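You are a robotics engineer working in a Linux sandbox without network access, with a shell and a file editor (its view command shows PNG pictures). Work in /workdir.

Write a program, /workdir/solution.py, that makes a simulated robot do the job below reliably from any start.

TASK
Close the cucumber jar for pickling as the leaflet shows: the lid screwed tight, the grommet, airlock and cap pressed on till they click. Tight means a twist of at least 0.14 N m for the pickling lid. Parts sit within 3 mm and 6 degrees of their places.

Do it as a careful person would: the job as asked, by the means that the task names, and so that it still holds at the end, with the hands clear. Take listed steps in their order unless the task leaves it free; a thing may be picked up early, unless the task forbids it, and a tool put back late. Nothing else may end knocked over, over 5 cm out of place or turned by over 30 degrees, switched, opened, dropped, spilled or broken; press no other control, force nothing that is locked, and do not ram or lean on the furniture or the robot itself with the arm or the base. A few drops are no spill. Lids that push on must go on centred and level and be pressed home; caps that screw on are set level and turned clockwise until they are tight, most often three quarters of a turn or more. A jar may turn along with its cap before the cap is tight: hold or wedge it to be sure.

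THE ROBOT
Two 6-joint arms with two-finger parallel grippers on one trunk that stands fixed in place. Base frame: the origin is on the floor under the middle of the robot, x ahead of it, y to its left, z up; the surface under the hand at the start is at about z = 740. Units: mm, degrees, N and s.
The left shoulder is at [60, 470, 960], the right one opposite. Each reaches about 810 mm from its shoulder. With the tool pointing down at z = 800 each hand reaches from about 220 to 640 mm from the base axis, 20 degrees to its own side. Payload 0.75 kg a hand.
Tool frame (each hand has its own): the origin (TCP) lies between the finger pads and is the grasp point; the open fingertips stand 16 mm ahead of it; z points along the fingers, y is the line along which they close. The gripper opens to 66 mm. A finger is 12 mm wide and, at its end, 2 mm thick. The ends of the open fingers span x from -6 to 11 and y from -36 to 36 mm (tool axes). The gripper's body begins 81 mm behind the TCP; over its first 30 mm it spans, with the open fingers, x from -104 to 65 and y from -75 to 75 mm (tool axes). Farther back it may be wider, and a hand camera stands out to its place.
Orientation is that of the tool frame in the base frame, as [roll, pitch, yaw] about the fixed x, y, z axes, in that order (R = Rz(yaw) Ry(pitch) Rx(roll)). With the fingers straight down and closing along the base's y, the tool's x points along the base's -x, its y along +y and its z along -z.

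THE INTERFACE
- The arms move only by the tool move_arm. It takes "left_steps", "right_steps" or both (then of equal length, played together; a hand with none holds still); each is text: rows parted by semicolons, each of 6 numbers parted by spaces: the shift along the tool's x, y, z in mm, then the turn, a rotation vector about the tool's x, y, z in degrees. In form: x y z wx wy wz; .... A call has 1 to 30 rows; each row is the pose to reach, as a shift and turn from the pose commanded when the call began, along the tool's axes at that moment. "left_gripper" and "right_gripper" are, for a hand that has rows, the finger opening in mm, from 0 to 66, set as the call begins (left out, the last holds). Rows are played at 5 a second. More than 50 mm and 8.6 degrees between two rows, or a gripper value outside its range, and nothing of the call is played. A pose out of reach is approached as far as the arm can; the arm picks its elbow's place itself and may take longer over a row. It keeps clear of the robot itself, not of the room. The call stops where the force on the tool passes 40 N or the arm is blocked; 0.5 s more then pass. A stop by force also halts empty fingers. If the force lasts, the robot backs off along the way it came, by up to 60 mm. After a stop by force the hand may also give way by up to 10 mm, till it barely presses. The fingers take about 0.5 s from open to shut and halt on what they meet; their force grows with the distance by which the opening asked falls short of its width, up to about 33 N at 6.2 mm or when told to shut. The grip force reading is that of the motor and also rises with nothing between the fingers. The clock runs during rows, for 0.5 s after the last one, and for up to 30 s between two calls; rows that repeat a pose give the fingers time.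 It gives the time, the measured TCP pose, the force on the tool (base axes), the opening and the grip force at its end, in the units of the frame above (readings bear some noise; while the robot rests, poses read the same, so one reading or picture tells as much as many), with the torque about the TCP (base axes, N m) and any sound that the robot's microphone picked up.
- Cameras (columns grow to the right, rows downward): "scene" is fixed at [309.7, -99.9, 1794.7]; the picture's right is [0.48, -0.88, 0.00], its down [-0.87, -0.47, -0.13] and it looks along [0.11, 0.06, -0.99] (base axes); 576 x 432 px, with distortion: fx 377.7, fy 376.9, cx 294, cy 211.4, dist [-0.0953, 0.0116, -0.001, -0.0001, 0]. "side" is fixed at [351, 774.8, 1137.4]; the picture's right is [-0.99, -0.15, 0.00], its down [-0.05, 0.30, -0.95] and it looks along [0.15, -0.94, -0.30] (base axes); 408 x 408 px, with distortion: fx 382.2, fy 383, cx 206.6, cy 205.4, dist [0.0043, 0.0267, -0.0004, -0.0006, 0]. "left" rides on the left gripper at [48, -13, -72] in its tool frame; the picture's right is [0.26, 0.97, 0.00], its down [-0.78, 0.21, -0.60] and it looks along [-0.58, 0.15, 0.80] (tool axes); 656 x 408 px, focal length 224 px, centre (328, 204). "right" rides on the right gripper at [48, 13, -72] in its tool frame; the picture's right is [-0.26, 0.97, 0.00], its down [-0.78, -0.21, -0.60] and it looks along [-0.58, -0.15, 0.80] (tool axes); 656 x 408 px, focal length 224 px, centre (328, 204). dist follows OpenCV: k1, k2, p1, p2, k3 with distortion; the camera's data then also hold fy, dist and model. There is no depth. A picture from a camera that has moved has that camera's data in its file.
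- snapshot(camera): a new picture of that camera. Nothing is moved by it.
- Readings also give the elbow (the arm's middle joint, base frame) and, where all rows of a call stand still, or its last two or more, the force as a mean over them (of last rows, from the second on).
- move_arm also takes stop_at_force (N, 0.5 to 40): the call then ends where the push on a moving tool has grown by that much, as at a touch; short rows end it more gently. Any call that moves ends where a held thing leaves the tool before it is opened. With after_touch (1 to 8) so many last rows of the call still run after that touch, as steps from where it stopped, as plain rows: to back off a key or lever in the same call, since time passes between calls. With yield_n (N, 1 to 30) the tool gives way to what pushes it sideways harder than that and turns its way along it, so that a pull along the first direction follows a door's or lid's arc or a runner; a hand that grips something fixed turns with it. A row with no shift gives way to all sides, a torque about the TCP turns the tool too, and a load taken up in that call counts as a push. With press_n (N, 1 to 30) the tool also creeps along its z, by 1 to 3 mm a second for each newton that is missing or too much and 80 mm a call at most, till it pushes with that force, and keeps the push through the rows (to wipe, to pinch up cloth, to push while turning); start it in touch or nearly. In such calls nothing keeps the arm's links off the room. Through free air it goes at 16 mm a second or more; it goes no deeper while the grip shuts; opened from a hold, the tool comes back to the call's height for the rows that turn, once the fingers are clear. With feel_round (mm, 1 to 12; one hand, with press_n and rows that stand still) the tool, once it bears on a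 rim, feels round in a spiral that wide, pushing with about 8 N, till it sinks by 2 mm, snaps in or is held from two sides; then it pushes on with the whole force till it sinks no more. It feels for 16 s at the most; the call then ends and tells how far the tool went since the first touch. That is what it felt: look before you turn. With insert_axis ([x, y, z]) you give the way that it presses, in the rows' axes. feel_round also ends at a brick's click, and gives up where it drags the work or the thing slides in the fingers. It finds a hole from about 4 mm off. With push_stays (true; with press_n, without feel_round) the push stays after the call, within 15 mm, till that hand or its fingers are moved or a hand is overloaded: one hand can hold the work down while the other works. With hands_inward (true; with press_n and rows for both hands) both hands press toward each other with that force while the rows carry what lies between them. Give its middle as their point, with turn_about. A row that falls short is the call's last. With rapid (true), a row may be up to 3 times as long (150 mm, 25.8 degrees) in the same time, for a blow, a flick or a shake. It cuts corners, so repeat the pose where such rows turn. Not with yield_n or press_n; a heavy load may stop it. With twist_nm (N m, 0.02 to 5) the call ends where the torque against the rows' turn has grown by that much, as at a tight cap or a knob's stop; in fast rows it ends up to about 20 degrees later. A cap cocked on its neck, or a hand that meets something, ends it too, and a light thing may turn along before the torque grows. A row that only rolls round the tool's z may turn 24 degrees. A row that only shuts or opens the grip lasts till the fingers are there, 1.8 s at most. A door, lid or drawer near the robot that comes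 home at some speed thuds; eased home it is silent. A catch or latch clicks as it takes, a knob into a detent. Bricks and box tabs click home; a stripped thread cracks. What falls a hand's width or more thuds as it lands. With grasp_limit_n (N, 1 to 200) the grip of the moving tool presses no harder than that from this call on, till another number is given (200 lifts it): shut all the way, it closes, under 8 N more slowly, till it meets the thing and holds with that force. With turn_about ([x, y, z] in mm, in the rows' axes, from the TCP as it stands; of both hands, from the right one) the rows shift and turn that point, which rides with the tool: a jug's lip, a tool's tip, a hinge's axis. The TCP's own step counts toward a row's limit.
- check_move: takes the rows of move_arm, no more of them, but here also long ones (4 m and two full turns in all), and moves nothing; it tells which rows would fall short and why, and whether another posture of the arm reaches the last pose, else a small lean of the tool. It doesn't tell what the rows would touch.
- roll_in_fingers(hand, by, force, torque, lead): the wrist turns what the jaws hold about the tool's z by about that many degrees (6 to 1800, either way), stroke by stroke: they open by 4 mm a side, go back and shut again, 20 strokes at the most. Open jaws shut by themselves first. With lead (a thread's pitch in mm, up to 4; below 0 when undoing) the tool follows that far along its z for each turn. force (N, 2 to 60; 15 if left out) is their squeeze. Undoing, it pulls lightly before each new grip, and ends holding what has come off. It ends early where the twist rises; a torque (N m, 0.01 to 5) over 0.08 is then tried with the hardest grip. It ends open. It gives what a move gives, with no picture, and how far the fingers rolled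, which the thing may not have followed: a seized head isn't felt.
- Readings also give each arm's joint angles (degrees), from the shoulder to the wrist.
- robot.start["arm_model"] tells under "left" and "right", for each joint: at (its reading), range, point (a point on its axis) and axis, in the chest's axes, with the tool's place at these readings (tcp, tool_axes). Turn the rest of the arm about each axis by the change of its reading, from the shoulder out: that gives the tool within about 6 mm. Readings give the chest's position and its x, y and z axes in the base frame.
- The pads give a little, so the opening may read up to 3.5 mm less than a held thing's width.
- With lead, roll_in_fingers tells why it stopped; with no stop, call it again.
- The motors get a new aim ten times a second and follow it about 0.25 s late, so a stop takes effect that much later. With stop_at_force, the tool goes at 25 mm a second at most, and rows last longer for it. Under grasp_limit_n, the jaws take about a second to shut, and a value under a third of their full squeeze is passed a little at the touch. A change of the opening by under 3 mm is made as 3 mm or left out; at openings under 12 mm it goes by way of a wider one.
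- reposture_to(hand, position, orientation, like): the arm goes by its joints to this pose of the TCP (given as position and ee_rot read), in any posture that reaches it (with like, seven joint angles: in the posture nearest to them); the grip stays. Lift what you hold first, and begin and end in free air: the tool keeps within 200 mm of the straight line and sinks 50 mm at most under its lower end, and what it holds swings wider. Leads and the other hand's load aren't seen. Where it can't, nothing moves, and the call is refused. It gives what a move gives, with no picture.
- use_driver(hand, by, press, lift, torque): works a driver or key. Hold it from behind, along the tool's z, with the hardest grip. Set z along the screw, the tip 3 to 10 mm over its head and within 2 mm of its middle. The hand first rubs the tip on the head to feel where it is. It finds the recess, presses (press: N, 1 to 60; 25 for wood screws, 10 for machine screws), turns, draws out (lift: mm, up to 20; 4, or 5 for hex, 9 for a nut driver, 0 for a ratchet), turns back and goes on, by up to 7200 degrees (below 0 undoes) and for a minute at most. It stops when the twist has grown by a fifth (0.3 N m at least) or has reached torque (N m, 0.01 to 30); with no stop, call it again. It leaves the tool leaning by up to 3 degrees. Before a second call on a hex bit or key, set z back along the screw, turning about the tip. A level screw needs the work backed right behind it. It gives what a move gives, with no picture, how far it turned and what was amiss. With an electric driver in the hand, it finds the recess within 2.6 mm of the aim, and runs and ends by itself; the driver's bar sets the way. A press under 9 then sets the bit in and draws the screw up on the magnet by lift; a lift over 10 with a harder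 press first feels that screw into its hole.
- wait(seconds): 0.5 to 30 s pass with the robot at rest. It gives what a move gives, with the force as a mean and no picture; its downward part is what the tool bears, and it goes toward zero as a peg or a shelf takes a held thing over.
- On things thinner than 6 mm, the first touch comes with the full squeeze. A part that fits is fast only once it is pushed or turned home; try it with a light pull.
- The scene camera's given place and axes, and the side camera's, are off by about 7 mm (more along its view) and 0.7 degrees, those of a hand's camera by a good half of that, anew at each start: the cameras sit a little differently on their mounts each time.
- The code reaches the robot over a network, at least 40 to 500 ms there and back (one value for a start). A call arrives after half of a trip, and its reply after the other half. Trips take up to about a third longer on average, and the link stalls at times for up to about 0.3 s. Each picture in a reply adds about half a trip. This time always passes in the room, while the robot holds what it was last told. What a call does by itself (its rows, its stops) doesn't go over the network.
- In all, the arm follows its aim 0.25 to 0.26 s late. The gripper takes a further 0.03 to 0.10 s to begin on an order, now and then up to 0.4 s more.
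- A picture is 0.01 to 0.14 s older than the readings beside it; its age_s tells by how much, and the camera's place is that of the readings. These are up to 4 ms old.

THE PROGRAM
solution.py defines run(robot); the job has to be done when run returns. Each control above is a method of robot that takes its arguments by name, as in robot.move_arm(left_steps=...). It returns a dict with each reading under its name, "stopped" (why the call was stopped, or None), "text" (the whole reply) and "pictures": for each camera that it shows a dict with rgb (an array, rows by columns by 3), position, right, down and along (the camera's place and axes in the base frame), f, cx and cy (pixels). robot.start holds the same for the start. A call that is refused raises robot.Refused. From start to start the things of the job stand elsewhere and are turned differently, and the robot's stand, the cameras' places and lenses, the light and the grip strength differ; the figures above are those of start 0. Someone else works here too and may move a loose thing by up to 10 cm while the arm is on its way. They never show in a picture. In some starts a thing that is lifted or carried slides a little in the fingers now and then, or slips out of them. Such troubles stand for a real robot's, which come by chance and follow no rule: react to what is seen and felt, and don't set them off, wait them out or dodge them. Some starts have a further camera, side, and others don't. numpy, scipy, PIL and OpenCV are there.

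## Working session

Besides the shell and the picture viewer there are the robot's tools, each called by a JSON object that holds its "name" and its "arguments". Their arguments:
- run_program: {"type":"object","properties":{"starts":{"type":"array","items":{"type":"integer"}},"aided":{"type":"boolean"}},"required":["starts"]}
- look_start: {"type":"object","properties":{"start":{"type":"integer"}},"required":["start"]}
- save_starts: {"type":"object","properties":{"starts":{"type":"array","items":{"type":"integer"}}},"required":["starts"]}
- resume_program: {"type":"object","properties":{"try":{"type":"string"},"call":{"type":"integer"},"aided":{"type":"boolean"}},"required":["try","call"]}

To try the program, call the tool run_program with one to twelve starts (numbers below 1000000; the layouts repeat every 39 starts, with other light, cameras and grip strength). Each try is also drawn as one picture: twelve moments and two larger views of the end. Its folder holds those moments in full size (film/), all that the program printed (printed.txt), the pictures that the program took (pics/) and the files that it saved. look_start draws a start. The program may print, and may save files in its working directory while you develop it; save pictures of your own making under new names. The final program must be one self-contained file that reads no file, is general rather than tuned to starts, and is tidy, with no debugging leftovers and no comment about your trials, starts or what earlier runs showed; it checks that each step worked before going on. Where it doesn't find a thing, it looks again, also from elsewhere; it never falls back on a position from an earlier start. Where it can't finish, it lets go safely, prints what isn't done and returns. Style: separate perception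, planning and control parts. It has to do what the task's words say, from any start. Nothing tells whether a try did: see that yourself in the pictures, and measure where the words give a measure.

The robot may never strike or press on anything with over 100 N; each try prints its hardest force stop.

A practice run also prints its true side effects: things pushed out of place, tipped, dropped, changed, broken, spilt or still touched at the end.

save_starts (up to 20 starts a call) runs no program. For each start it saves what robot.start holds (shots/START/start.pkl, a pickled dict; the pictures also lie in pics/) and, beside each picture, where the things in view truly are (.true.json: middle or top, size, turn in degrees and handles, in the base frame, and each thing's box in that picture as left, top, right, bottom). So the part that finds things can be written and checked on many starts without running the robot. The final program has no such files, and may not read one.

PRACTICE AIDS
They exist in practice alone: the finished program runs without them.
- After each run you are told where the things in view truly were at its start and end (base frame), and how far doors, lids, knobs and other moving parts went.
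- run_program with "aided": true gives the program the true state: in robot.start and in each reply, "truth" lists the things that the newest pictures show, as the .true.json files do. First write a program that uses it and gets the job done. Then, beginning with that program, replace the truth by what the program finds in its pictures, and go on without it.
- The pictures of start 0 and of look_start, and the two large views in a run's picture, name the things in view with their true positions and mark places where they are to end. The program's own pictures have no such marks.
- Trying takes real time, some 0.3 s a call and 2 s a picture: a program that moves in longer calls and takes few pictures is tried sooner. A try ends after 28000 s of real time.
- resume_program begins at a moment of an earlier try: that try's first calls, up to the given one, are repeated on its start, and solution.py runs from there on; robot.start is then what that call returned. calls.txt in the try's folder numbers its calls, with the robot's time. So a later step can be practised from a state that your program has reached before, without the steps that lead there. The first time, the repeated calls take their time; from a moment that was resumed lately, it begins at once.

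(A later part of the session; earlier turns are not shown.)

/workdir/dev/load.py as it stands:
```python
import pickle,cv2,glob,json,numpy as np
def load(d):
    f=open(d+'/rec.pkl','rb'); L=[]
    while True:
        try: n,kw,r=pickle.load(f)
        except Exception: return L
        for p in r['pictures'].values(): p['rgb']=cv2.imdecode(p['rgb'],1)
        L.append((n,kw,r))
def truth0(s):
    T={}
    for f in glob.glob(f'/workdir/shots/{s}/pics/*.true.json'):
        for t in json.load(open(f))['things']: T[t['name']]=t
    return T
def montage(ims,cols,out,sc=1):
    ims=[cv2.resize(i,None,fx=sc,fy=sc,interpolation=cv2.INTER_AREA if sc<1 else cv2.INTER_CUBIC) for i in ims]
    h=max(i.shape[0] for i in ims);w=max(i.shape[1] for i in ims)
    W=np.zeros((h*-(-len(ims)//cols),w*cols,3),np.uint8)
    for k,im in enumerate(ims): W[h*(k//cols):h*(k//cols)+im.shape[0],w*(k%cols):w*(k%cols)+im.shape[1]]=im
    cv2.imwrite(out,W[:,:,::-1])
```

{"name": "run_program", "arguments": {"starts": [2,4,9,12], "aided": true}}

```text
start 2: the program crashed; ended at 296 s after 225 calls; force stops 0; side effects: pk bell is still touched; picture: runs/019_start2/film.png
truly, at the start (base frame, mm): cucumber jar middle [510.0, -69.0, 822.0], turned 93.0 degrees; pickle press middle [268.0, -89.0, 759.0], turned 20.0 degrees; pickling weight middle [370.0, 138.0, 757.0], turned 16.0 degrees; airlock float middle [490.0, -235.0, 761.0], turned -56.0 degrees; pickling lid middle [493.0, 73.0, 758.0], turned -170.0 degrees; grommet middle [583.0, -159.0, 748.0], turned -101.0 degrees; airlock middle [408.0, -94.0, 757.0], turned 4.0 degrees; airlock cap middle [570.0, -347.0, 746.0], turned -119.0 degrees; airlock block middle [450.0, -350.0, 754.0], turned -90.0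 degrees; pickling leaflet middle [744.0, -72.0, 873.0], turned -81.0 degrees
truly, at the end (base frame, mm): cucumber jar middle [509.0, -67.0, 822.0], turned 82.0 degrees; pickle press middle [509.0, -66.0, 881.0], turned -9.0 degrees; pickling weight middle [509.0, -66.0, 883.0], turned -54.0 degrees; airlock float middle [492.0, -236.0, 816.0], turned -58.0 degrees; pickling lid middle [509.0, -67.0, 909.0], turned 86.0 degrees; grommet middle [509.0, -67.0, 928.0], turned -120.0 degrees; airlock middle [509.0, -67.0, 962.0], turned 142.0 degrees; airlock cap middle [570.0, -347.0, 746.0], turned -119.0 degrees; airlock block middle [450.0, -350.0, 754.0], turned -90.0 degrees; pickling leaflet middle [744.0, -72.0, 873.0], turned -81.0 degrees; pinwheel middle [300.0, 706.0, 755.0], turned 11.0 degrees; pinwheel middle [380.0, 706.0, 755.0], turned -100.0 degrees; pinwheel middle [460.0, 706.0, 755.0], turned 8.0 degrees; baking sheet middle [380.0, 745.0, 744.0], turned -90.0 degrees; pinwheel middle [300.0, 784.0, 755.0], turned -45.0 degrees; pinwheel middle [380.0, 784.0, 755.0], turned 94.0 degrees
Traceback (most recent call last):
  File "solution.py", line 1625, in run
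    st,thing=j.lay_in(sh,1.5 if sh is FLOAT else -6); truth('jar',sh.name)
             ~~~~~~~~^^^^^^^^^^^^^^^^^^^^^^^^^^^^^^^
  File "solution.py", line 1466, in lay_in
    stance, goal = self.bring(shape)
                   ~~~~~~~~~~^^^^^^^
  File "solution.py", line 1441, in bring
    self.go(side, self.planner.joints(stance, goal, rise))
    ~~~~~~~^^^^^^^^^^^^^^^^^^^^^^^^^^^^^^^^^^^^^^^^^^^^^^^
  File "solution.py", line 1327, in go
    route = self.planner.route(side, arm.q, q, max(opening or 0, arm.opening), self.load)
  File "solution.py", line 1056, in route
    q = np.vstack([np.linspace(a, b, int(np.abs(b - a).max() / 2) + 2) for a, b in zip(corners, corners[1:])])
                                     ~~~^^^^^^^^^^^^^^^^^^^^^^^^^
ValueError: cannot convert float NaN to integer

start 4: the program ran to its end; ended at 361 s after 266 calls; force stops 1, the hardest at 40 N; side effects: none; picture: runs/019_start4/film.png
truly, at the start (base frame, mm): cucumber jar middle [353.0, -89.0, 822.0], turned 144.0 degrees; pickle press middle [291.0, 83.0, 759.0], turned -155.0 degrees; pickling weight middle [284.0, 249.0, 757.0], turned 134.0 degrees; airlock float middle [231.0, -469.0, 761.0], turned -60.0 degrees; pickling lid middle [524.0, 144.0, 758.0], turned -146.0 degrees; grommet middle [258.0, -308.0, 748.0], turned -61.0 degrees; airlock middle [376.0, -269.0, 757.0], turned -51.0 degrees; airlock cap middle [429.0, -498.0, 746.0], turned 81.0 degrees; airlock block middle [450.0, -350.0, 754.0], turned -90.0 degrees; pickling leaflet middle [712.0, -251.0, 873.0], turned -98.0 degrees
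truly, at the end (base frame, mm): cucumber jar middle [354.0, -90.0, 822.0], turned 143.0 degrees; pickle press middle [354.0, -90.0, 881.0], turned -175.0 degrees; pickling weight middle [335.0, 278.0, 757.0], turned 133.0 degrees; airlock float middle [353.0, -90.0, 971.0], turned 51.0 degrees; pickling lid middle [354.0, -90.0, 909.0], turned 115.0 degrees; grommet middle [354.0, -90.0, 928.0], turned -63.0 degrees; airlock middle [354.0, -90.0, 962.0], turned -129.0 degrees; airlock cap middle [354.0, -90.0, 1007.0], turned 141.0 degrees; pinwheel middle [300.0, 706.0, 755.0], turned 11.0 degrees; pinwheel middle [380.0, 706.0, 755.0], turned -100.0 degrees; airlock block middle [450.0, -350.0, 754.0], turned -90.0 degrees; pinwheel middle [460.0, 706.0, 755.0], turned 8.0 degrees; baking sheet middle [380.0, 745.0, 744.0], turned -90.0 degrees; pinwheel middle [300.0, 784.0, 755.0], turned -45.0 degrees; pinwheel middle [380.0, 784.0, 755.0], turned 94.0 degrees

start 9: the program ran to its end; ended at 426 s after 305 calls; force stops 0; side effects: none; picture: runs/019_start9/film.png
truly, at the start (base frame, mm): cucumber jar middle [337.0, -137.0, 822.0], turned -139.0 degrees; pickle press middle [362.0, 14.0, 759.0], turned -112.0 degrees; pickling weight middle [294.0, 165.0, 757.0], turned -97.0 degrees; airlock float middle [515.0, -36.0, 761.0], turned 72.0 degrees; pickling lid middle [443.0, 184.0, 758.0], turned -95.0 degrees; grommet middle [462.0, -65.0, 748.0], turned 57.0 degrees; airlock middle [486.0, -164.0, 757.0], turned 76.0 degrees; airlock cap middle [292.0, -326.0, 746.0], turned -105.0 degrees; airlock block middle [450.0, -250.0, 754.0], turned -90.0 degrees; pickling leaflet middle [715.0, -76.0, 873.0], turned -98.0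 degrees
truly, at the end (base frame, mm): cucumber jar middle [340.0, -139.0, 823.0], turned -142.0 degrees; pickle press middle [341.0, -138.0, 881.0], turned -125.0 degrees; pickling weight middle [342.0, -138.0, 883.0], turned -111.0 degrees; airlock float middle [340.0, -139.0, 971.0], turned 51.0 degrees; pickling lid middle [340.0, -139.0, 909.0], turned 86.0 degrees; grommet middle [340.0, -139.0, 928.0], turned 58.0 degrees; airlock middle [340.0, -139.0, 962.0], turned 110.0 degrees; airlock cap middle [340.0, -139.0, 1007.0], turned -115.0 degrees; airlock block middle [450.0, -250.0, 754.0], turned -90.0 degrees; pinwheel middle [300.0, 806.0, 755.0], turned 11.0 degrees; pickling leaflet middle [715.0, -76.0, 873.0], turned -98.0 degrees

start 12: the program ran to its end; ended at 339 s after 274 calls; force stops 2, the hardest at 40 N; side effects: none; picture: runs/019_start12/film.png
truly, at the start (base frame, mm): cucumber jar middle [386.0, -48.0, 822.0], turned 1.0 degrees; pickle press middle [421.0, 75.0, 759.0], turned 105.0 degrees; pickling weight middle [561.0, 170.0, 757.0], turned -126.0 degrees; airlock float middle [257.0, -129.0, 761.0], turned 89.0 degrees; pickling lid middle [481.0, -200.0, 758.0], turned 90.0 degrees; grommet middle [577.0, -172.0, 748.0], turned 77.0 degrees; airlock middle [335.0, -178.0, 757.0], turned 136.0 degrees; airlock cap middle [525.0, -395.0, 746.0], turned -101.0 degrees; airlock block middle [450.0, -300.0, 754.0], turned -90.0 degrees
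truly, at the end (base frame, mm): cucumber jar middle [386.0, -48.0, 823.0], turned -3.0 degrees; pickle press middle [386.0, -49.0, 881.0], turned 90.0 degrees; pickling weight middle [387.0, -49.0, 883.0], turned -160.0 degrees; airlock float middle [383.0, -49.0, 971.0], turned 63.0 degrees; pickling lid middle [386.0, -48.0, 909.0], turned 16.0 degrees; grommet middle [386.0, -48.0, 928.0], turned 101.0 degrees; airlock middle [386.0, -48.0, 962.0], turned -52.0 degrees; airlock cap middle [386.0, -48.0, 1007.0], turned -51.0 degrees; airlock block middle [450.0, -300.0, 754.0], turned -90.0 degrees; pinwheel middle [300.0, 756.0, 755.0], turned 11.0 degrees; pickling leaflet middle [736.0, -51.0, 873.0], turned -92.0 degrees; pinwheel middle [380.0, 756.0, 755.0], turned -100.0 degrees
```

```bash
cd /workdir; for s in 2 4 9 12; do echo "== $s"; grep -E "TRUTH|CLICK|STROKE|swung|PICK|BAD|sound|stopped" runs/019_start$s/log.txt | sed -E 's/\[([0-9.]+), ([0-9.]+)\] yaw/\1 y/g; s/\.0//g; s/tilt /t/g' | cut -c1-230; done
```

```text
== 2
 17  15.6 PICK press right t12 head 60 cost 0.9 [267.49 -94.34 759.25]
 43  51.8 TRUTH jar [510, -69, 823] 740 y 93 t0 | press [511, -69, 881] 862 y 1 t0 |
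 47  55 TRUTH jar [510, -69, 823] 740 y 93 t0 | press [511, -69, 881] 862 y 1 t0 | press [511, -69, 881] 862 y 1 t0 |
 47  55 PICK weight right t30 head 60 cost 1.9 [371.48 132.78 756.85]
 69  81.3 TRUTH jar [510, -69, 823] 740 y 93 t0 | weight [512, -67, 883] 866 y -45 t1 |
 73  84 TRUTH jar [510, -69, 822] 740 y 92 t0 | press [511, -67, 881] 862 y 0 t0 | weight [512, -67, 883] 866 y -45 t0 |
 73  84 PICK lid right t36 head 30 cost 3.6 [493.44  65.95 757.75]
 92 106.8 TRUTH jar [510, -69, 822] 740 y 92 t0 | lid [512, -68, 921] 902 y -160 t1 |
 96 109.3 TRUTH jar [510, -69, 822] 740 y 92 t0 | press [511, -67, 881] 862 y 0 t0 | lid [510, -69, 917] 899 y -160 t0 |
 96 109.3 STROKE right t18 head 100 cost 4 120
105 125.6     swung -108
112 139.4     swung -108
120 153.5     swung -108
128 167.9     swung -108
136 180.9   mv r 16 p [508.  -70.2 935.2] lead [0. 0. 0.] F [-1.7 -1.2  0. ] [-0.13 -0.26 -0.31] g 39.2 33.1 {'twist_nm': 0.14} {'stopped': 'stopped in row 8 (right hand): the torque grew by the amount asked; the commanded pose is
136 180.9     swung -40
137 182.6     swung -10
142 186.4 TRUTH jar [509, -67, 822] 740 y 82 t0 | press [509, -66, 881] 862 y -9 t0 | weight [509, -66, 883] 866 y -54 t0 | lid [509, -67, 909] 891 y 86 t0 |
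142 186.4 PICK grommet right t18 head 60 cost 1.1 [ 581.73 -1678  748.15]
159 207.7 TRUTH jar [509, -67, 822] 740 y 82 t0 | grommet [506, -69, 935] 926 y -117 t4 |
162 210.2     fit p162 grommet 0.51/10/0.97 d [-0.2 -0.1 -0.9] 0 deg foot [508.7 -74.7 921. ] BAD
163 210.2 TRUTH jar [509, -67, 822] 740 y 82 t0 | press [509, -66, 881] 862 y -9 t0 | grommet [509, -67, 933] 918 y -116 t25 |
178 229.5 CLICK False
179 229.5 TRUTH jar [509, -67, 822] 740 y 82 t0 | grommet [509, -67, 928] 919 y -120 t0 |
179 229.5 PICK airlock left t54 head 170 cost 4 [ 406.67 -100.56  756.5 ]
203 267.4 TRUTH jar [508, -67, 822] 740 y 82 t0 | airlock [509, -67, 964] 917 y 142 t1 |
210 277.7 CLICK False
211 277.7 TRUTH jar [509, -67, 823] 740 y 82 t0 | airlock [509, -67, 962] 916 y 142 t1 |
216 281.5 TRUTH jar [509, -67, 822] 740 y 82 t0 | press [509, -66, 881] 862 y -9 t0 | airlock [509, -67, 962] 916 y 142 t0 |
216 281.5 PICK float right t24 head 350 cost 2.1 [ 487.12 -242.48  760.5 ]
== 4
 17  16.6 PICK press right t6 head 70 cost 0.7 [287.93  78.52 759.25]
 40  50.9 TRUTH jar [353, -89, 823] 740 y 144 t0 | press [355, -87, 882] 862 y -175 t0 |
 44  53.8 TRUTH jar [353, -89, 823] 740 y 144 t0 | press [355, -88, 881] 862 y -175 t0 | press [355, -88, 881] 862 y -175 t0 |
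 44  53.8 PICK weight left t24 head 230 cost 3.2 [281.35 2461 756.85]
 53  69.5     fit p53 weight 0.16/0.46/00 d [0.9 1.  1.2] 1.2 deg foot [283.6 246.  798.4] BAD
 55  73.8     fit p55 weight 0.15/0.45/00 d [0.3 0.9 1.2] 0.7 deg foot [ 274.9 -117.2  999.3] BAD
 66  86.3 TRUTH jar [353, -89, 823] 740 y 144 t0 | weight [335, 278, 757] 740 y 133 t0 |
 69  89.5     fit p69 weight 0.39/0.89/00 d [-0.7  7.2 -1.5] 0 deg foot [348.2 -85.6 882.8] BAD
 70  89.5 TRUTH jar [353, -89, 823] 740 y 144 t0 | press [355, -89, 881] 862 y -174 t0 | weight [335, 278, 757] 740 y 133 t0 |
 70  89.5 PICK lid left t24 head 300 cost 1.7 [523.4  138.76 757.75]
 79 103.2     fit p79 jar 0.45/0.64/0.63 d [ 6.5 -3.6 -1.4] 0 deg foot [355.4 -96.4 736.9] BAD
 91 116.5 TRUTH jar [354, -89, 823] 740 y 144 t0 | lid [354, -89, 917] 899 y -154 t0 |
 96 120.6 TRUTH jar [354, -89, 822] 740 y 144 t0 | press [355, -89, 881] 862 y -174 t0 | lid [354, -89, 917] 899 y -155 t0 |
 96 120.6 STROKE right t0 head 130 cost 3.4 160
103 141.4     swung -147
113 159.9     swung -148
121 177.3   mv r 21 p [354.7 -92.7 934.7] lead [ 0.  0. -0.] F [-0.1  0.6 -0.9] [-07 -0.13 -0.28] g 39.3 32 {'twist_nm': 0.14} {'stopped': 'stopped in row 21 (right hand): the torque grew by the amount asked; the commanded pose is
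121 177.3     swung -147
122 179     swung -11
127 182.7 TRUTH jar [354, -90, 822] 740 y 143 t0 | press [355, -90, 881] 862 y -175 t0 | weight [335, 278, 757] 740 y 133 t0 | lid [354, -90, 909] 891 y 116 t0 |
127 182.7 PICK grommet right t-6 head 40 cost 0.6 [ 2532 -313.32  748.15]
136 197.4     fit p136 grommet 0.53/0.62/0.92 d [ 0.5  0.4 -0.6] 0.4 deg foot [378.9 -71.9 978.5] BAD
148 211 TRUTH jar [354, -90, 822] 740 y 143 t0 | grommet [353, -90, 929] 920 y -63 t0 |
152 213.7 TRUTH jar [354, -90, 822] 740 y 143 t0 | press [354, -90, 881] 862 y -175 t0 | grommet [354, -90, 929] 921 y -63 t0 |
163 230.5   mv r 4 p [354.2 -87.5 957.3] lead [0. 0. 0.] F [-2.4 -1.6 -0.9] [ 05 -04  01] g 16 0.2  {'stopped': 'stopped in row 4 (right hand): the force on the tool passed its limit at 40 N (the readings are from after the stop);
166 233.2 CLICK False
167 233.2 TRUTH jar [354, -90, 822] 740 y 143 t0 | grommet [354, -90, 928] 919 y -63 t0 |
167 233.2 PICK airlock right t42 head 0 cost 3 [ 370.65 -274.65  756.5 ]
186 261.8 TRUTH jar [354, -90, 823] 740 y 143 t0 | airlock [354, -89, 964] 917 y -128 t1 |
193 272.4 CLICK False
194 272.4 TRUTH jar [354, -90, 823] 740 y 143 t0 | airlock [353, -91, 963] 916 y -129 t0 |
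199 276.5 TRUTH jar [354, -90, 822] 740 y 143 t0 | press [354, -90, 881] 862 y -175 t0 | airlock [354, -90, 962] 916 y -129 t0 |
199 276.5 PICK float right t-6 head 0 cost 0.9 [ 224.96 -474.38  760.5 ]
221 306.2 TRUTH jar [354, -90, 822] 740 y 143 t0 | float [353, -89, 1001] 980 y 52 t2 |
225 308.9 TRUTH jar [354, -90, 822] 740 y 143 t0 | press [354, -90, 881] 862 y -175 t0 | float [353, -90, 971] 950 y 51 t0 |
225 308.9 PICK cap right t0 head 350 cost 0.9 [ 422.33 -504.41  745.8 ]
243 333.6 TRUTH jar [354, -90, 822] 740 y 143 t0 | cap [353, -90, 1008] 1001 y 141 t1 |
247 336.4 TRUTH jar [354, -90, 822] 740 y 143 t0 | press [354, -90, 881] 862 y -175 t0 | cap [354, -90, 1008] 1002 y 140 t0 |
265 360.4 CLICK False
266 360.4 TRUTH jar [354, -90, 822] 740 y 143 t0 | cap [354, -90, 1007] 1000 y 141 t0 |
== 9
 17  15.5 PICK press right t0 head 60 cost 0.6 [3646  16.19 759.25]
 43  52.6 TRUTH jar [337, -137, 823] 740 y -139 t0 | press [338, -138, 881] 862 y -122 t0 |
 48  57.2 TRUTH jar [337, -137, 823] 740 y -139 t0 | press [338, -138, 881] 862 y -122 t0 | press [338, -138, 881] 862 y -122 t0 |
 48  57.2 PICK weight left t-6 head 310 cost 1 [295.46 167.8  756.85]
 63  80.1 PICK weight right t0 head 60 cost 1 [330.    20.   756.85]
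 86 111.3 TRUTH jar [337, -137, 823] 740 y -139 t0 | weight [338, -137, 883] 866 y -108 t0 |
 90 114.1 TRUTH jar [337, -137, 823] 740 y -139 t0 | press [338, -136, 881] 862 y -122 t0 | weight [338, -137, 883] 866 y -108 t0 |
 90 114.1 PICK lid left t30 head 10 cost 3 [444.99 186.86 757.75]
107 138.8 TRUTH jar [340, -138, 823] 740 y -140 t0 | lid [340, -138, 917] 899 y -168 t0 |
112 142.7 TRUTH jar [340, -138, 823] 740 y -140 t0 | press [341, -136, 881] 862 y -124 t0 | lid [340, -138, 917] 899 y -168 t0 |
112 142.7 STROKE right t0 head 130 cost 3.4 160
119 162.9     swung -148
126 180     swung -147
133 195.9     swung -147
140 208.3   mv r 21 p [ 342.7 -139.8  928.5] lead [ 0. -0. -0.] F [1.2 1.6 2.4] [-0.16  0.22 -0.29] g 40.9 33.3 {'twist_nm': 0.14} {'stopped': 'stopped in row 4 (right hand): the torque grew by the amount asked; the commanded pose
140 208.3     swung -17
141 210     swung -10
146 213.5 TRUTH jar [340, -139, 823] 740 y -142 t0 | press [341, -138, 881] 862 y -125 t0 | weight [342, -138, 883] 866 y -111 t0 | lid [340, -139, 909] 891 y 86 t0 |
146 213.5 PICK grommet right t6 head 50 cost 0.6 [463.8  -62.16 748.15]
156 228     fit p156 grommet 0.38/0.60/0.97 d [ 0.4  0.6 -0.9] 2.4 deg foot [462.3 -60.4 789.5] BAD
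158 231.8     fit p158 grommet 0.52/0.62/0.97 d [ 1.7  1.3 -2.4] 1.9 deg foot [ 324.5 -110.2 1012.9] BAD
166 241.5 TRUTH jar [340, -139, 823] 740 y -142 t0 | grommet [341, -139, 929] 920 y 59 t0 |
170 244 TRUTH jar [340, -139, 823] 740 y -142 t0 | press [341, -138, 881] 862 y -125 t0 | grommet [340, -139, 929] 921 y 58 t0 |
185 263.4 CLICK False
186 263.4 TRUTH jar [340, -139, 823] 740 y -142 t0 | grommet [340, -139, 928] 919 y 58 t0 |
186 263.4 PICK airlock right t-99 head 10 cost 1.2 [ 487.47 -1616  756.5 ]
198 285.1 PICK airlock left t54 head 180 cost 3.1 [390.   20.  756.5]
221 324.4 TRUTH jar [340, -139, 823] 740 y -142 t0 | airlock [340, -139, 964] 917 y 110 t1 |
228 334.7 CLICK False
229 334.7 TRUTH jar [340, -139, 823] 740 y -142 t0 | airlock [340, -139, 962] 916 y 110 t1 |
234 339 TRUTH jar [340, -139, 823] 740 y -142 t0 | press [341, -138, 881] 862 y -125 t0 | airlock [340, -139, 962] 916 y 110 t0 |
234 339 PICK float right t18 head 70 cost 1.3 [516.85 -33.29 760.5 ]
259 374.2 TRUTH jar [340, -139, 823] 740 y -142 t0 | float [340, -139, 1001] 980 y 51 t2 |
263 376.8 TRUTH jar [340, -139, 823] 740 y -142 t0 | press [341, -138, 881] 862 y -125 t0 | float [340, -139, 971] 950 y 51 t0 |
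263 376.8 PICK cap right t-6 head 30 cost 0.9 [ 2944 -323.9   745.8 ]
283 400.8 TRUTH jar [340, -139, 823] 740 y -142 t0 | cap [340, -139, 1008] 1001 y -115 t0 |
287 403.5 TRUTH jar [340, -139, 823] 740 y -142 t0 | press [341, -138, 881] 862 y -125 t0 | cap [340, -139, 1008] 1002 y -115 t0 |
304 424.9 CLICK False
305 424.9 TRUTH jar [340, -139, 823] 740 y -142 t0 | cap [340, -139, 1007] 1001 y -115 t0 |
== 12
 17  14.2 PICK press left t18 head 310 cost 0.9 [4226  78.14 759.25]
 41  47.2 TRUTH jar [386, -48, 823] 740 y 1 t0 | press [386, -48, 882] 862 y 94 t1 |
 45  49.7 TRUTH jar [386, -48, 823] 740 y 1 t0 | press [386, -49, 881] 862 y 94 t0 | press [386, -49, 881] 862 y 94 t0 |
 45  49.7 PICK weight left t18 head 330 cost 1.3 [562.36 173.15 756.85]
 69  76.7 TRUTH jar [386, -48, 823] 740 y 1 t0 | weight [387, -49, 883] 866 y -156 t1 |
 73  79.2 TRUTH jar [386, -48, 823] 740 y 1 t0 | press [386, -49, 881] 862 y 94 t0 | weight [387, -49, 883] 866 y -156 t0 |
 73  79.2 PICK lid right t0 head 30 cost 0.9 [ 484.69 -196.3   757.75]
 95 107.4 TRUTH jar [386, -48, 823] 740 y 1 t0 | lid [386, -48, 917] 899 y 111 t0 |
 99 109.8 TRUTH jar [386, -48, 823] 740 y 1 t0 | press [386, -49, 881] 862 y 94 t0 | lid [386, -48, 917] 899 y 111 t0 |
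 99 109.8 STROKE right t0 head 130 cost 2.4 160
105 122.9     swung -147
112 140.5     swung -148
120 159.1     swung -147
127 169.8   mv r 21 p [386.8 -46.5 929.2] lead [0. 0. 0.] F [-0.5  0.1  2.1] [ 04 -0.12 -0.28] g 40 33.1 {'twist_nm': 0.14} {'stopped': 'stopped in row 3 (right hand): the torque grew by the amount asked; the commanded pose is now
127 169.8     swung -2
128 171.3     swung -10
133 174.7 TRUTH jar [386, -48, 823] 740 y -3 t0 | press [386, -49, 881] 862 y 90 t0 | weight [387, -49, 883] 866 y -160 t0 | lid [386, -48, 909] 891 y 16 t0 |
133 174.7 PICK grommet right t6 head 30 cost 0.7 [ 579.39 -168.48  748.15]
140 185.7     fit p140 grommet 0.54/0.61/10 d [ 0.9  0.3 -3.1] 0.3 deg foot [ 580.8 -166.1  786. ] BAD
155 201 TRUTH jar [385, -49, 823] 740 y -3 t0 | grommet [384, -50, 929] 921 y 99 t1 |
159 203.4 TRUTH jar [386, -48, 823] 740 y -3 t0 | press [386, -49, 881] 862 y 90 t0 | grommet [386, -48, 929] 921 y 103 t0 |
171 219.4   mv r 4 p [392.8 -42.3 952.1] lead [ 0. -0. -0.] F [2.3 2.9 4.6] [-07  0.11  0.  ] g 15.4 0  {'stopped': 'stopped in row 4 (right hand): the force on the tool passed its limit at 40 N (the readings are from after the st
174 221.8 CLICK False
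175 221.8 TRUTH jar [386, -48, 823] 740 y -3 t0 | grommet [386, -48, 928] 919 y 101 t0 |
175 221.8 PICK airlock right t-81 head 0 cost 0.8 [ 337.33 -175.93  756.5 ]
196 250.9 TRUTH jar [386, -48, 823] 740 y -3 t0 | airlock [386, -49, 964] 917 y -52 t1 |
203 260.6 CLICK False
204 260.6 TRUTH jar [386, -48, 823] 740 y -3 t0 | airlock [386, -48, 962] 916 y -52 t0 |
209 264.7 TRUTH jar [386, -48, 823] 740 y -3 t0 | press [386, -49, 881] 862 y 90 t0 | airlock [386, -48, 962] 916 y -52 t0 |
209 264.7 PICK float right t12 head 70 cost 1.1 [ 261.68 -126.32  760.5 ]
229 290 TRUTH jar [386, -48, 823] 740 y -3 t0 | float [385, -48, 1003] 981 y 64 t5 |
234 293.7 TRUTH jar [386, -48, 823] 740 y -3 t0 | press [386, -49, 881] 862 y 90 t0 | float [383, -50, 971] 950 y 63 t0 |
234 293.7 PICK cap right t12 head 10 cost 1 [ 529.65 -390.68  745.8 ]
253 315.9 TRUTH jar [386, -48, 823] 740 y -3 t0 | cap [386, -48, 1008] 1001 y -51 t1 |
257 318.3 TRUTH jar [386, -48, 823] 740 y -3 t0 | press [386, -49, 881] 862 y 90 t0 | cap [386, -48, 1008] 1002 y -51 t0 |
270 335.7   mv r 4 p [ 389.9  -45.6 1027.9] lead [0. 0. 0.] F [-1.3 -0.6  4.2] [-04  09  01] g 6.7 0.1  {'stopped': 'stopped in row 4 (right hand): the force on the tool passed its limit at 40 N (the readings are from after the st
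273 338.1 CLICK False
274 338.1 TRUTH jar [386, -48, 823] 740 y -3 t0 | cap [386, -48, 1007] 1000 y -51 t0 |
```

```bash
cd /workdir
python3 - <<'E'
import sys; sys.path.insert(0,'dev')
from load import *
for s in (2,4,9,12):
    L=load('runs/019_start%d'%s); keys={}
    for i,(n,kw,r) in enumerate(L):
        for l in r['text'].split('\n'):
            k=l.split(':')[0]
            keys.setdefault(k[:60],[]).append(i)
    print(s,{k:v[:12] for k,v in keys.items() if len(v)<30})
E
awk '$1>=171 && $1<=186' runs/019_start9/log.txt | cut -c1-170; awk '$1>=219 && $1<=229' runs/019_start9/log.txt | cut -c1-170; awk '$1>=290 && $1<=304' runs/019_start9/log.txt | cut -c1-170
```

```text
2 {'left_mean force': [22, 52, 79, 104, 111, 119, 127, 135, 147, 169, 186, 204], 'right_mean force': [22, 52, 79, 104, 111, 119, 127, 135, 147, 169, 186, 204], 'stopped in row 8 (right hand)': [136], 'heard': [169, 209]}
4 {'left_mean force': [23, 51, 75, 102, 112, 120, 132, 157, 164, 172, 187, 207], 'right_mean force': [23, 51, 75, 102, 112, 120, 132, 157, 164, 172, 187, 207], 'stopped in row 21 (right hand)': [121], 'heard': [158, 190, 257, 260, 261], 'stopped in row 4 (right hand)': [163]}
9 {'left_mean force': [25, 57, 69, 96, 118, 125, 132, 139, 154, 176, 192, 205], 'right_mean force': [25, 57, 69, 96, 118, 125, 132, 139, 154, 176, 192, 205], 'stopped in row 4 (right hand)': [140], 'heard': [177, 225, 296]}
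12 {'left_mean force': [22, 53, 82, 104, 111, 119, 126, 138, 165, 172, 180, 197], 'right_mean force': [22, 53, 82, 104, 111, 119, 126, 138, 165, 172, 180, 197], 'stopped in row 3 (right hand)': [127], 'heard': [168, 200, 265, 269, 270], 'stopped in row 4 (right hand)': [171, 270]}
171 246.1   mv r 3 p [ 347.8 -140.1  981.5] lead [-1.1  1.3 -5.2] F [-0.1 -1.4  0.1] [-0.04  0.03  0.04] g 24.5 0.0  
172 247.3   mv r 3 p [ 347.7 -139.6  963.3] lead [-3.1  0.4 -8.2] F [0.2 0.4 1.7] [-0.04  0.04  0.03] g 15.4 0.0  
173 248.4   mv r 2 p [ 345.9 -139.3  958.2] lead [-2.   0.7 -6.1] F [-0.7 -0.7  0.6] [ 0.03 -0.07 -0.07] g 15.4 0.1  
174 249.4   mv r 2 p [ 346.9 -137.8  956. ] lead [-2.  -0.5 -7. ] F [0.9 0.7 1.6] [-0.02  0.01 -0.07] g 15.4 0.1  
175 250.6   mv r 2 p [ 347.2 -137.6  953.9] lead [-2.6 -1.7 -8.2] F [0.5 0.9 7.8] [-0.05  0.13 -0.03] g 15.4 0.0  
176 252.1   mv r 4 p [ 347.3 -137.2  953.8] lead [ -3.9  -4.6 -16.6] F [ 0.16  0.12 11.67] [-0.02  0.    0.04] g 15.4 0.6  
177 253.5   mv r 4 p [ 347.1 -137.3  953. ] lead [ -4.9  -5.8 -20.2] F [ 2.3  2.4 16.4] [-0.03  0.25 -0.02] g 15.4 0.1  {'heard': 'snap'}
178 255.0   mv r 4 p [ 347.1 -137.5  952.9] lead [ -6.2  -6.9 -24.6] F [ 1.  -1.1 17.8] [0.09 0.08 0.03] g 15.4 0.1  
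179 256.4   mv r 4 p [ 347.1 -137.5  952.9] lead [ -7.4  -8.3 -29. ] F [ 0.3  0.5 22.3] [ 0.02  0.16 -0.01] g 15.4 0.1  
180 257.9   mv r 4 p [ 347.1 -137.5  953. ] lead [ -8.7  -9.7 -33.4] F [-0.1 -0.1 24.3] [ 0.15  0.12 -0.01] g 15.4 0.1  
181 259.4   mv r 4 p [ 347.1 -137.6  952.9] lead [-10.1 -11.  -37.7] F [ 0.1  0.1 28.8] [-0.05  0.13 -0.01] g 15.4 0.0  
182 260.9   mv r 4 p [ 347.3 -137.6  952.9] lead [-11.6 -12.5 -42. ] F [ 1.7  2.  38.5] [-0.07  0.27  0.02] g 15.4 0.1  
183 262.1   mv r 3 p [ 347.  -137.4  952.8] lead [ 0.3 -0.2  0.1] F [1.1 0.1 2.3] [ 0.05  0.03 -0.02] g 15.4 0.1  
184 263.4   mv r 3 p [ 347.  -141.   999.3] lead [0.3 2.7 7.2] F [ 0.  -0.2 -2.5] [ 0.02  0.03 -0.04] g 15.4 0.1  
185 263.4     fit p185 grommet 0.92/1.00/0.94 d [ 0.4  0.3 -1.3] 0.0 deg foot [ 343.2 -135.9  918.6] 
185 263.4     fit p185 grommet 0.93/1.00/0.94 d [ 0.   0.  -0.1] 0.0 deg foot [ 343.3 -135.9  918.5] 
185 263.4 CLICK False
186 263.4 TRUTH jar [340.0, -139.0, 823.0] [740.0, 905.0] yaw -142.0 tilt 0 | grommet [340.0, -139.0, 928.0] [919.0, 936.0] yaw 58.0 tilt 0 |
186 263.4 CHECKPOINT airlock call 186
186 263.4 PICK airlock right tilt -99 head 10 cost 1.2 [ 487.47 -161.06  756.5 ]
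219 323.3   mv l 2 p [ 343.7 -130.7  994.7] lead [ -1.4   0.6 -12.6] F [-0.2 -1.7  4.9] [0.14 0.12 0.02] g 32.9 33.3  
219 323.3     off [ 1.5 -0.5  0.4]
220 324.4   mv l 2 p [ 344.  -131.   994.6] lead [ -2.6   1.6 -15.6] F [ 0.8 -1.7  7.1] [0.17 0.09 0.03] g 32.9 33.1  
220 324.4     off [ 2.  -1.1  0.3]
221 324.4 TRUTH jar [340.0, -139.0, 823.0] [740.0, 905.0] yaw -142.0 tilt 0 | airlock [340.0, -139.0, 964.0] [917.0, 1010.0] yaw 110.0 tilt 1 |
222 326.1   mv l 4 p [ 344.2 -130.9  994.4] lead [ -1.4   5.1 -34.3] F [ 0.36 -1.25 12.3 ] [0.04 0.   0.04] g 32.9 33.5  
223 327.6   mv l 4 p [ 344.1 -130.9  994.3] lead [ -1.9   7.3 -45. ] F [-0.8 -2.3 15.9] [0.   0.05 0.07] g 32.9 32.9  
224 329.0   mv l 4 p [ 344.2 -131.   994.2] lead [ -2.6   9.8 -55.7] F [ 0.4 -3.4 20.4] [ 0.07 -0.02  0.03] g 32.9 33.5  
225 330.5   mv l 4 p [ 344.3 -130.6  993.1] lead [ -3.4  12.  -65.2] F [ 1.7 -5.1 22.5] [-0.09  0.04  0.02] g 32.9 33.0  {'heard': 'snap'}
226 332.0   mv l 4 p [ 344.2 -130.3  992.5] lead [ -4.   14.4 -75.2] F [ 1.  -1.9 24.4] [-0.17 -0.17  0.01] g 32.9 32.6  
227 333.5   mv l 4 p [ 344.1 -130.3  992.1] lead [ -4.7  17.4 -85.3] F [ 1.7 -5.  26.3] [-0.15 -0.1   0.  ] g 32.9 33.0  
228 334.7   mv l 3 p [ 343.9 -130.3  991.5] lead [ 0.2 -0.   0.6] F [ 0.9 -1.   1.2] [0.11 0.02 0.04] g 32.9 33.6  
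228 334.7 CLICK False
229 334.7 TRUTH jar [340.0, -139.0, 823.0] [740.0, 905.0] yaw -142.0 tilt 0 | airlock [340.0, -139.0, 962.0] [916.0, 1009.0] yaw 110.0 tilt 1 |
290 407.7   mv r 2 p [ 347.1 -141.4 1038. ] lead [ 0.8 -2.6  0.8] F [3.2 3.2 2.3] [-0.03  0.08 -0.04] g 7.3 0.0  
291 408.8   mv r 2 p [ 347.6 -141.6 1034.7] lead [ 0.4 -2.4  0.8] F [3.  3.5 1.7] [ 0.    0.02 -0.08] g 7.3 0.0  
292 409.9   mv r 2 p [ 347.2 -141.4 1031.5] lead [ 0.2 -2.1  0.6] F [3.3 2.7 1. ] [-0.02  0.02 -0.05] g 7.3 0.1  
293 410.9   mv r 2 p [ 347.7 -141.1 1030.3] lead [-0.2 -2.5 -1.5] F [3.1 3.3 6.1] [-0.05  0.07 -0.03] g 7.3 0.0  
294 412.0   mv r 2 p [ 347.5 -141.4 1030.1] lead [-0.5 -2.5 -4.7] F [2.7 4.1 7.8] [-0.03  0.   -0.06] g 7.3 0.0  
295 413.5   mv r 4 p [ 347.4 -141.2 1029.5] lead [ -0.5  -1.  -15.3] F [ 0.96  0.23 11.57] [ 0.09 -0.04 -0.02] g 7.3 0.1  
296 415.0   mv r 4 p [ 347.1 -141.4 1029.1] lead [ -0.4  -1.1 -19.2] F [-0.6 -1.5 14.9] [ 0.1  -0.02 -0.02] g 7.3 0.0  {'heard': 'snap'}
297 416.5   mv r 4 p [ 347.1 -141.3 1029.1] lead [ -0.7  -1.5 -23.5] F [-2.1 -1.1 18.2] [ 0.12 -0.02  0.  ] g 7.3 0.0  
298 417.9   mv r 4 p [ 347.3 -141.2 1029.1] lead [ -1.2  -1.9 -27.7] F [ 0.3 -0.5 23.4] [ 0.04  0.02 -0.01] g 7.3 0.1  
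299 419.4   mv r 4 p [ 347.4 -141.2 1029.1] lead [ -1.6  -2.3 -31.9] F [-0.7 -0.7 27.4] [ 0.05  0.04 -0.01] g 7.3 0.1  
300 420.9   mv r 4 p [ 347.4 -141.2 1029.1] lead [ -1.9  -2.8 -36.1] F [ 1.9  0.7 33.2] [0.02 0.09 0.01] g 7.3 0.0  
301 422.3   mv r 4 p [ 347.3 -141.4 1029.1] lead [ -2.2  -3.  -40.3] F [-1.  -2.5 31.6] [ 0.06 -0.09  0.  ] g 7.3 0.1  
302 423.6   mv r 3 p [ 347.2 -141.4 1029. ] lead [ 0.1 -0.   0.1] F [0.  1.2 3.8] [-0.05 -0.01  0.04] g 7.3 0.1  
303 424.9   mv r 3 p [ 347.  -142.  1075.6] lead [ 1.4  2.3 -1.2] F [-3.8 -4.  -2.9] [-0.02 -0.07  0.03] g 7.3 0.0  
304 424.9     fit p304 cap 0.96/0.72/1.00 d [-0.  -0.1 -0.8] 0.0 deg foot [ 342.3 -136.3 1003.3] 
304 424.9     fit p304 cap 0.96/0.72/1.00 d [ 0.  -0.  -0.1] 0.0 deg foot [ 342.3 -136.3 1003.2] 
304 424.9 CLICK False
```

```bash
cd /workdir && ls dev dev/src && wc -l dev/src/*.py dev/*.py
```

```text
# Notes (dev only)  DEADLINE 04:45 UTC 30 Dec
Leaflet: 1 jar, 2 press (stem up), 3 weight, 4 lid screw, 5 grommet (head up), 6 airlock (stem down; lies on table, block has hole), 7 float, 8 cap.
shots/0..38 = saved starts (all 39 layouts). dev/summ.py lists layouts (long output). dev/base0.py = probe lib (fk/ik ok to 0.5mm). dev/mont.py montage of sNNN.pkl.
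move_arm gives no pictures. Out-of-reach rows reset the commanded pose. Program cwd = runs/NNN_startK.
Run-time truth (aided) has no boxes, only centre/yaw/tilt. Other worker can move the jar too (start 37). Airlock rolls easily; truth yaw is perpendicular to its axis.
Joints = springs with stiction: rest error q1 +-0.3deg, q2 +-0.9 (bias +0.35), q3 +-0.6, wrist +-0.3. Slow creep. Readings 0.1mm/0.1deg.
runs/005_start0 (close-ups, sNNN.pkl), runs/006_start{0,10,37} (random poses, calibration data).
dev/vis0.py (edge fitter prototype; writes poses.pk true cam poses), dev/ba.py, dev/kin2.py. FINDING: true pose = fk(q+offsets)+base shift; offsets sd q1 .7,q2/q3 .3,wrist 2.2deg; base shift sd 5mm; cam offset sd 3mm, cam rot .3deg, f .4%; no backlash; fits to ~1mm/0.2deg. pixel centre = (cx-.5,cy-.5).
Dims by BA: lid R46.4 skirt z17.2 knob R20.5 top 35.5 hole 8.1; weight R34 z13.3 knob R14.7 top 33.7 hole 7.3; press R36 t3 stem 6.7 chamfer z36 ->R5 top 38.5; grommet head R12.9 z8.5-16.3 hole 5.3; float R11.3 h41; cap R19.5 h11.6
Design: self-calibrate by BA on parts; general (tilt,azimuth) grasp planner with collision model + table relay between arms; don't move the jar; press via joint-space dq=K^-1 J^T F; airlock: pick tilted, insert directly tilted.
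runs/008_start0: s0-4 finger openings 66,50,34,18,0; s5-9 side views lid,weight,grommet,press,airlock; s10-19 gripper; s20-22 jar; s23 airlock. Stiffness Nm/rad ~ q1 86,q2 265,q3 120-150,q5 100 (dev/stiff.py). Plain Cartesian push gives 40-100% lateral force. Wrist singular near tilt 45 at table height (use |q4|<=90 branch).
dev:
act.py
ba.py
base0.py
build.py
col.py
col2.py
dbg.py
exp.py
exp_servo.py
exp_survey.py
fing.py
kin.py
kin2.py
load.py
meas.py
mock.py
mont.py
pnp.py
rec.py
rig0.pkl
sol.py
src
stiff.py
summ.py
t_fing.py
t_jar.py
t_joint.py
t_k.py
t_plan.py
t_rings.py
t_rings2.py
t_rings3.py
t_stand.py
t_survey.py
t_world.py
vis0.py

dev/src:
10_geometry.py
15_parts.py
20_perception.py
25_world.py
30_planning.py
40_control.py
50_job.py
   115 dev/src/10_geometry.py
    95 dev/src/15_parts.py
   459 dev/src/20_perception.py
   135 dev/src/25_world.py
   292 dev/src/30_planning.py
   161 dev/src/40_control.py
   271 dev/src/50_job.py
    27 dev/act.py
    38 dev/ba.py
    76 dev/base0.py
     8 dev/build.py
    17 dev/col.py
    25 dev/col2.py
    62 dev/dbg.py
    10 dev/exp.py
    34 dev/exp_servo.py
    12 dev/exp_survey.py
    51 dev/fing.py
    22 dev/kin.py
    24 dev/kin2.py
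    19 dev/load.py
    30 dev/meas.py
   100 dev/mock.py
    20 dev/mont.py
    36 dev/pnp.py
    13 dev/rec.py
  1539 dev/sol.py
    14 dev/stiff.py
     6 dev/summ.py
     7 dev/t_fing.py
     7 dev/t_jar.py
    13 dev/t_joint.py
     6 dev/t_k.py
    26 dev/t_plan.py
    18 dev/t_rings.py
    19 dev/t_rings2.py
    25 dev/t_rings3.py
    16 dev/t_stand.py
    58 dev/t_survey.py
    14 dev/t_world.py
   121 dev/vis0.py
  4041 total
```

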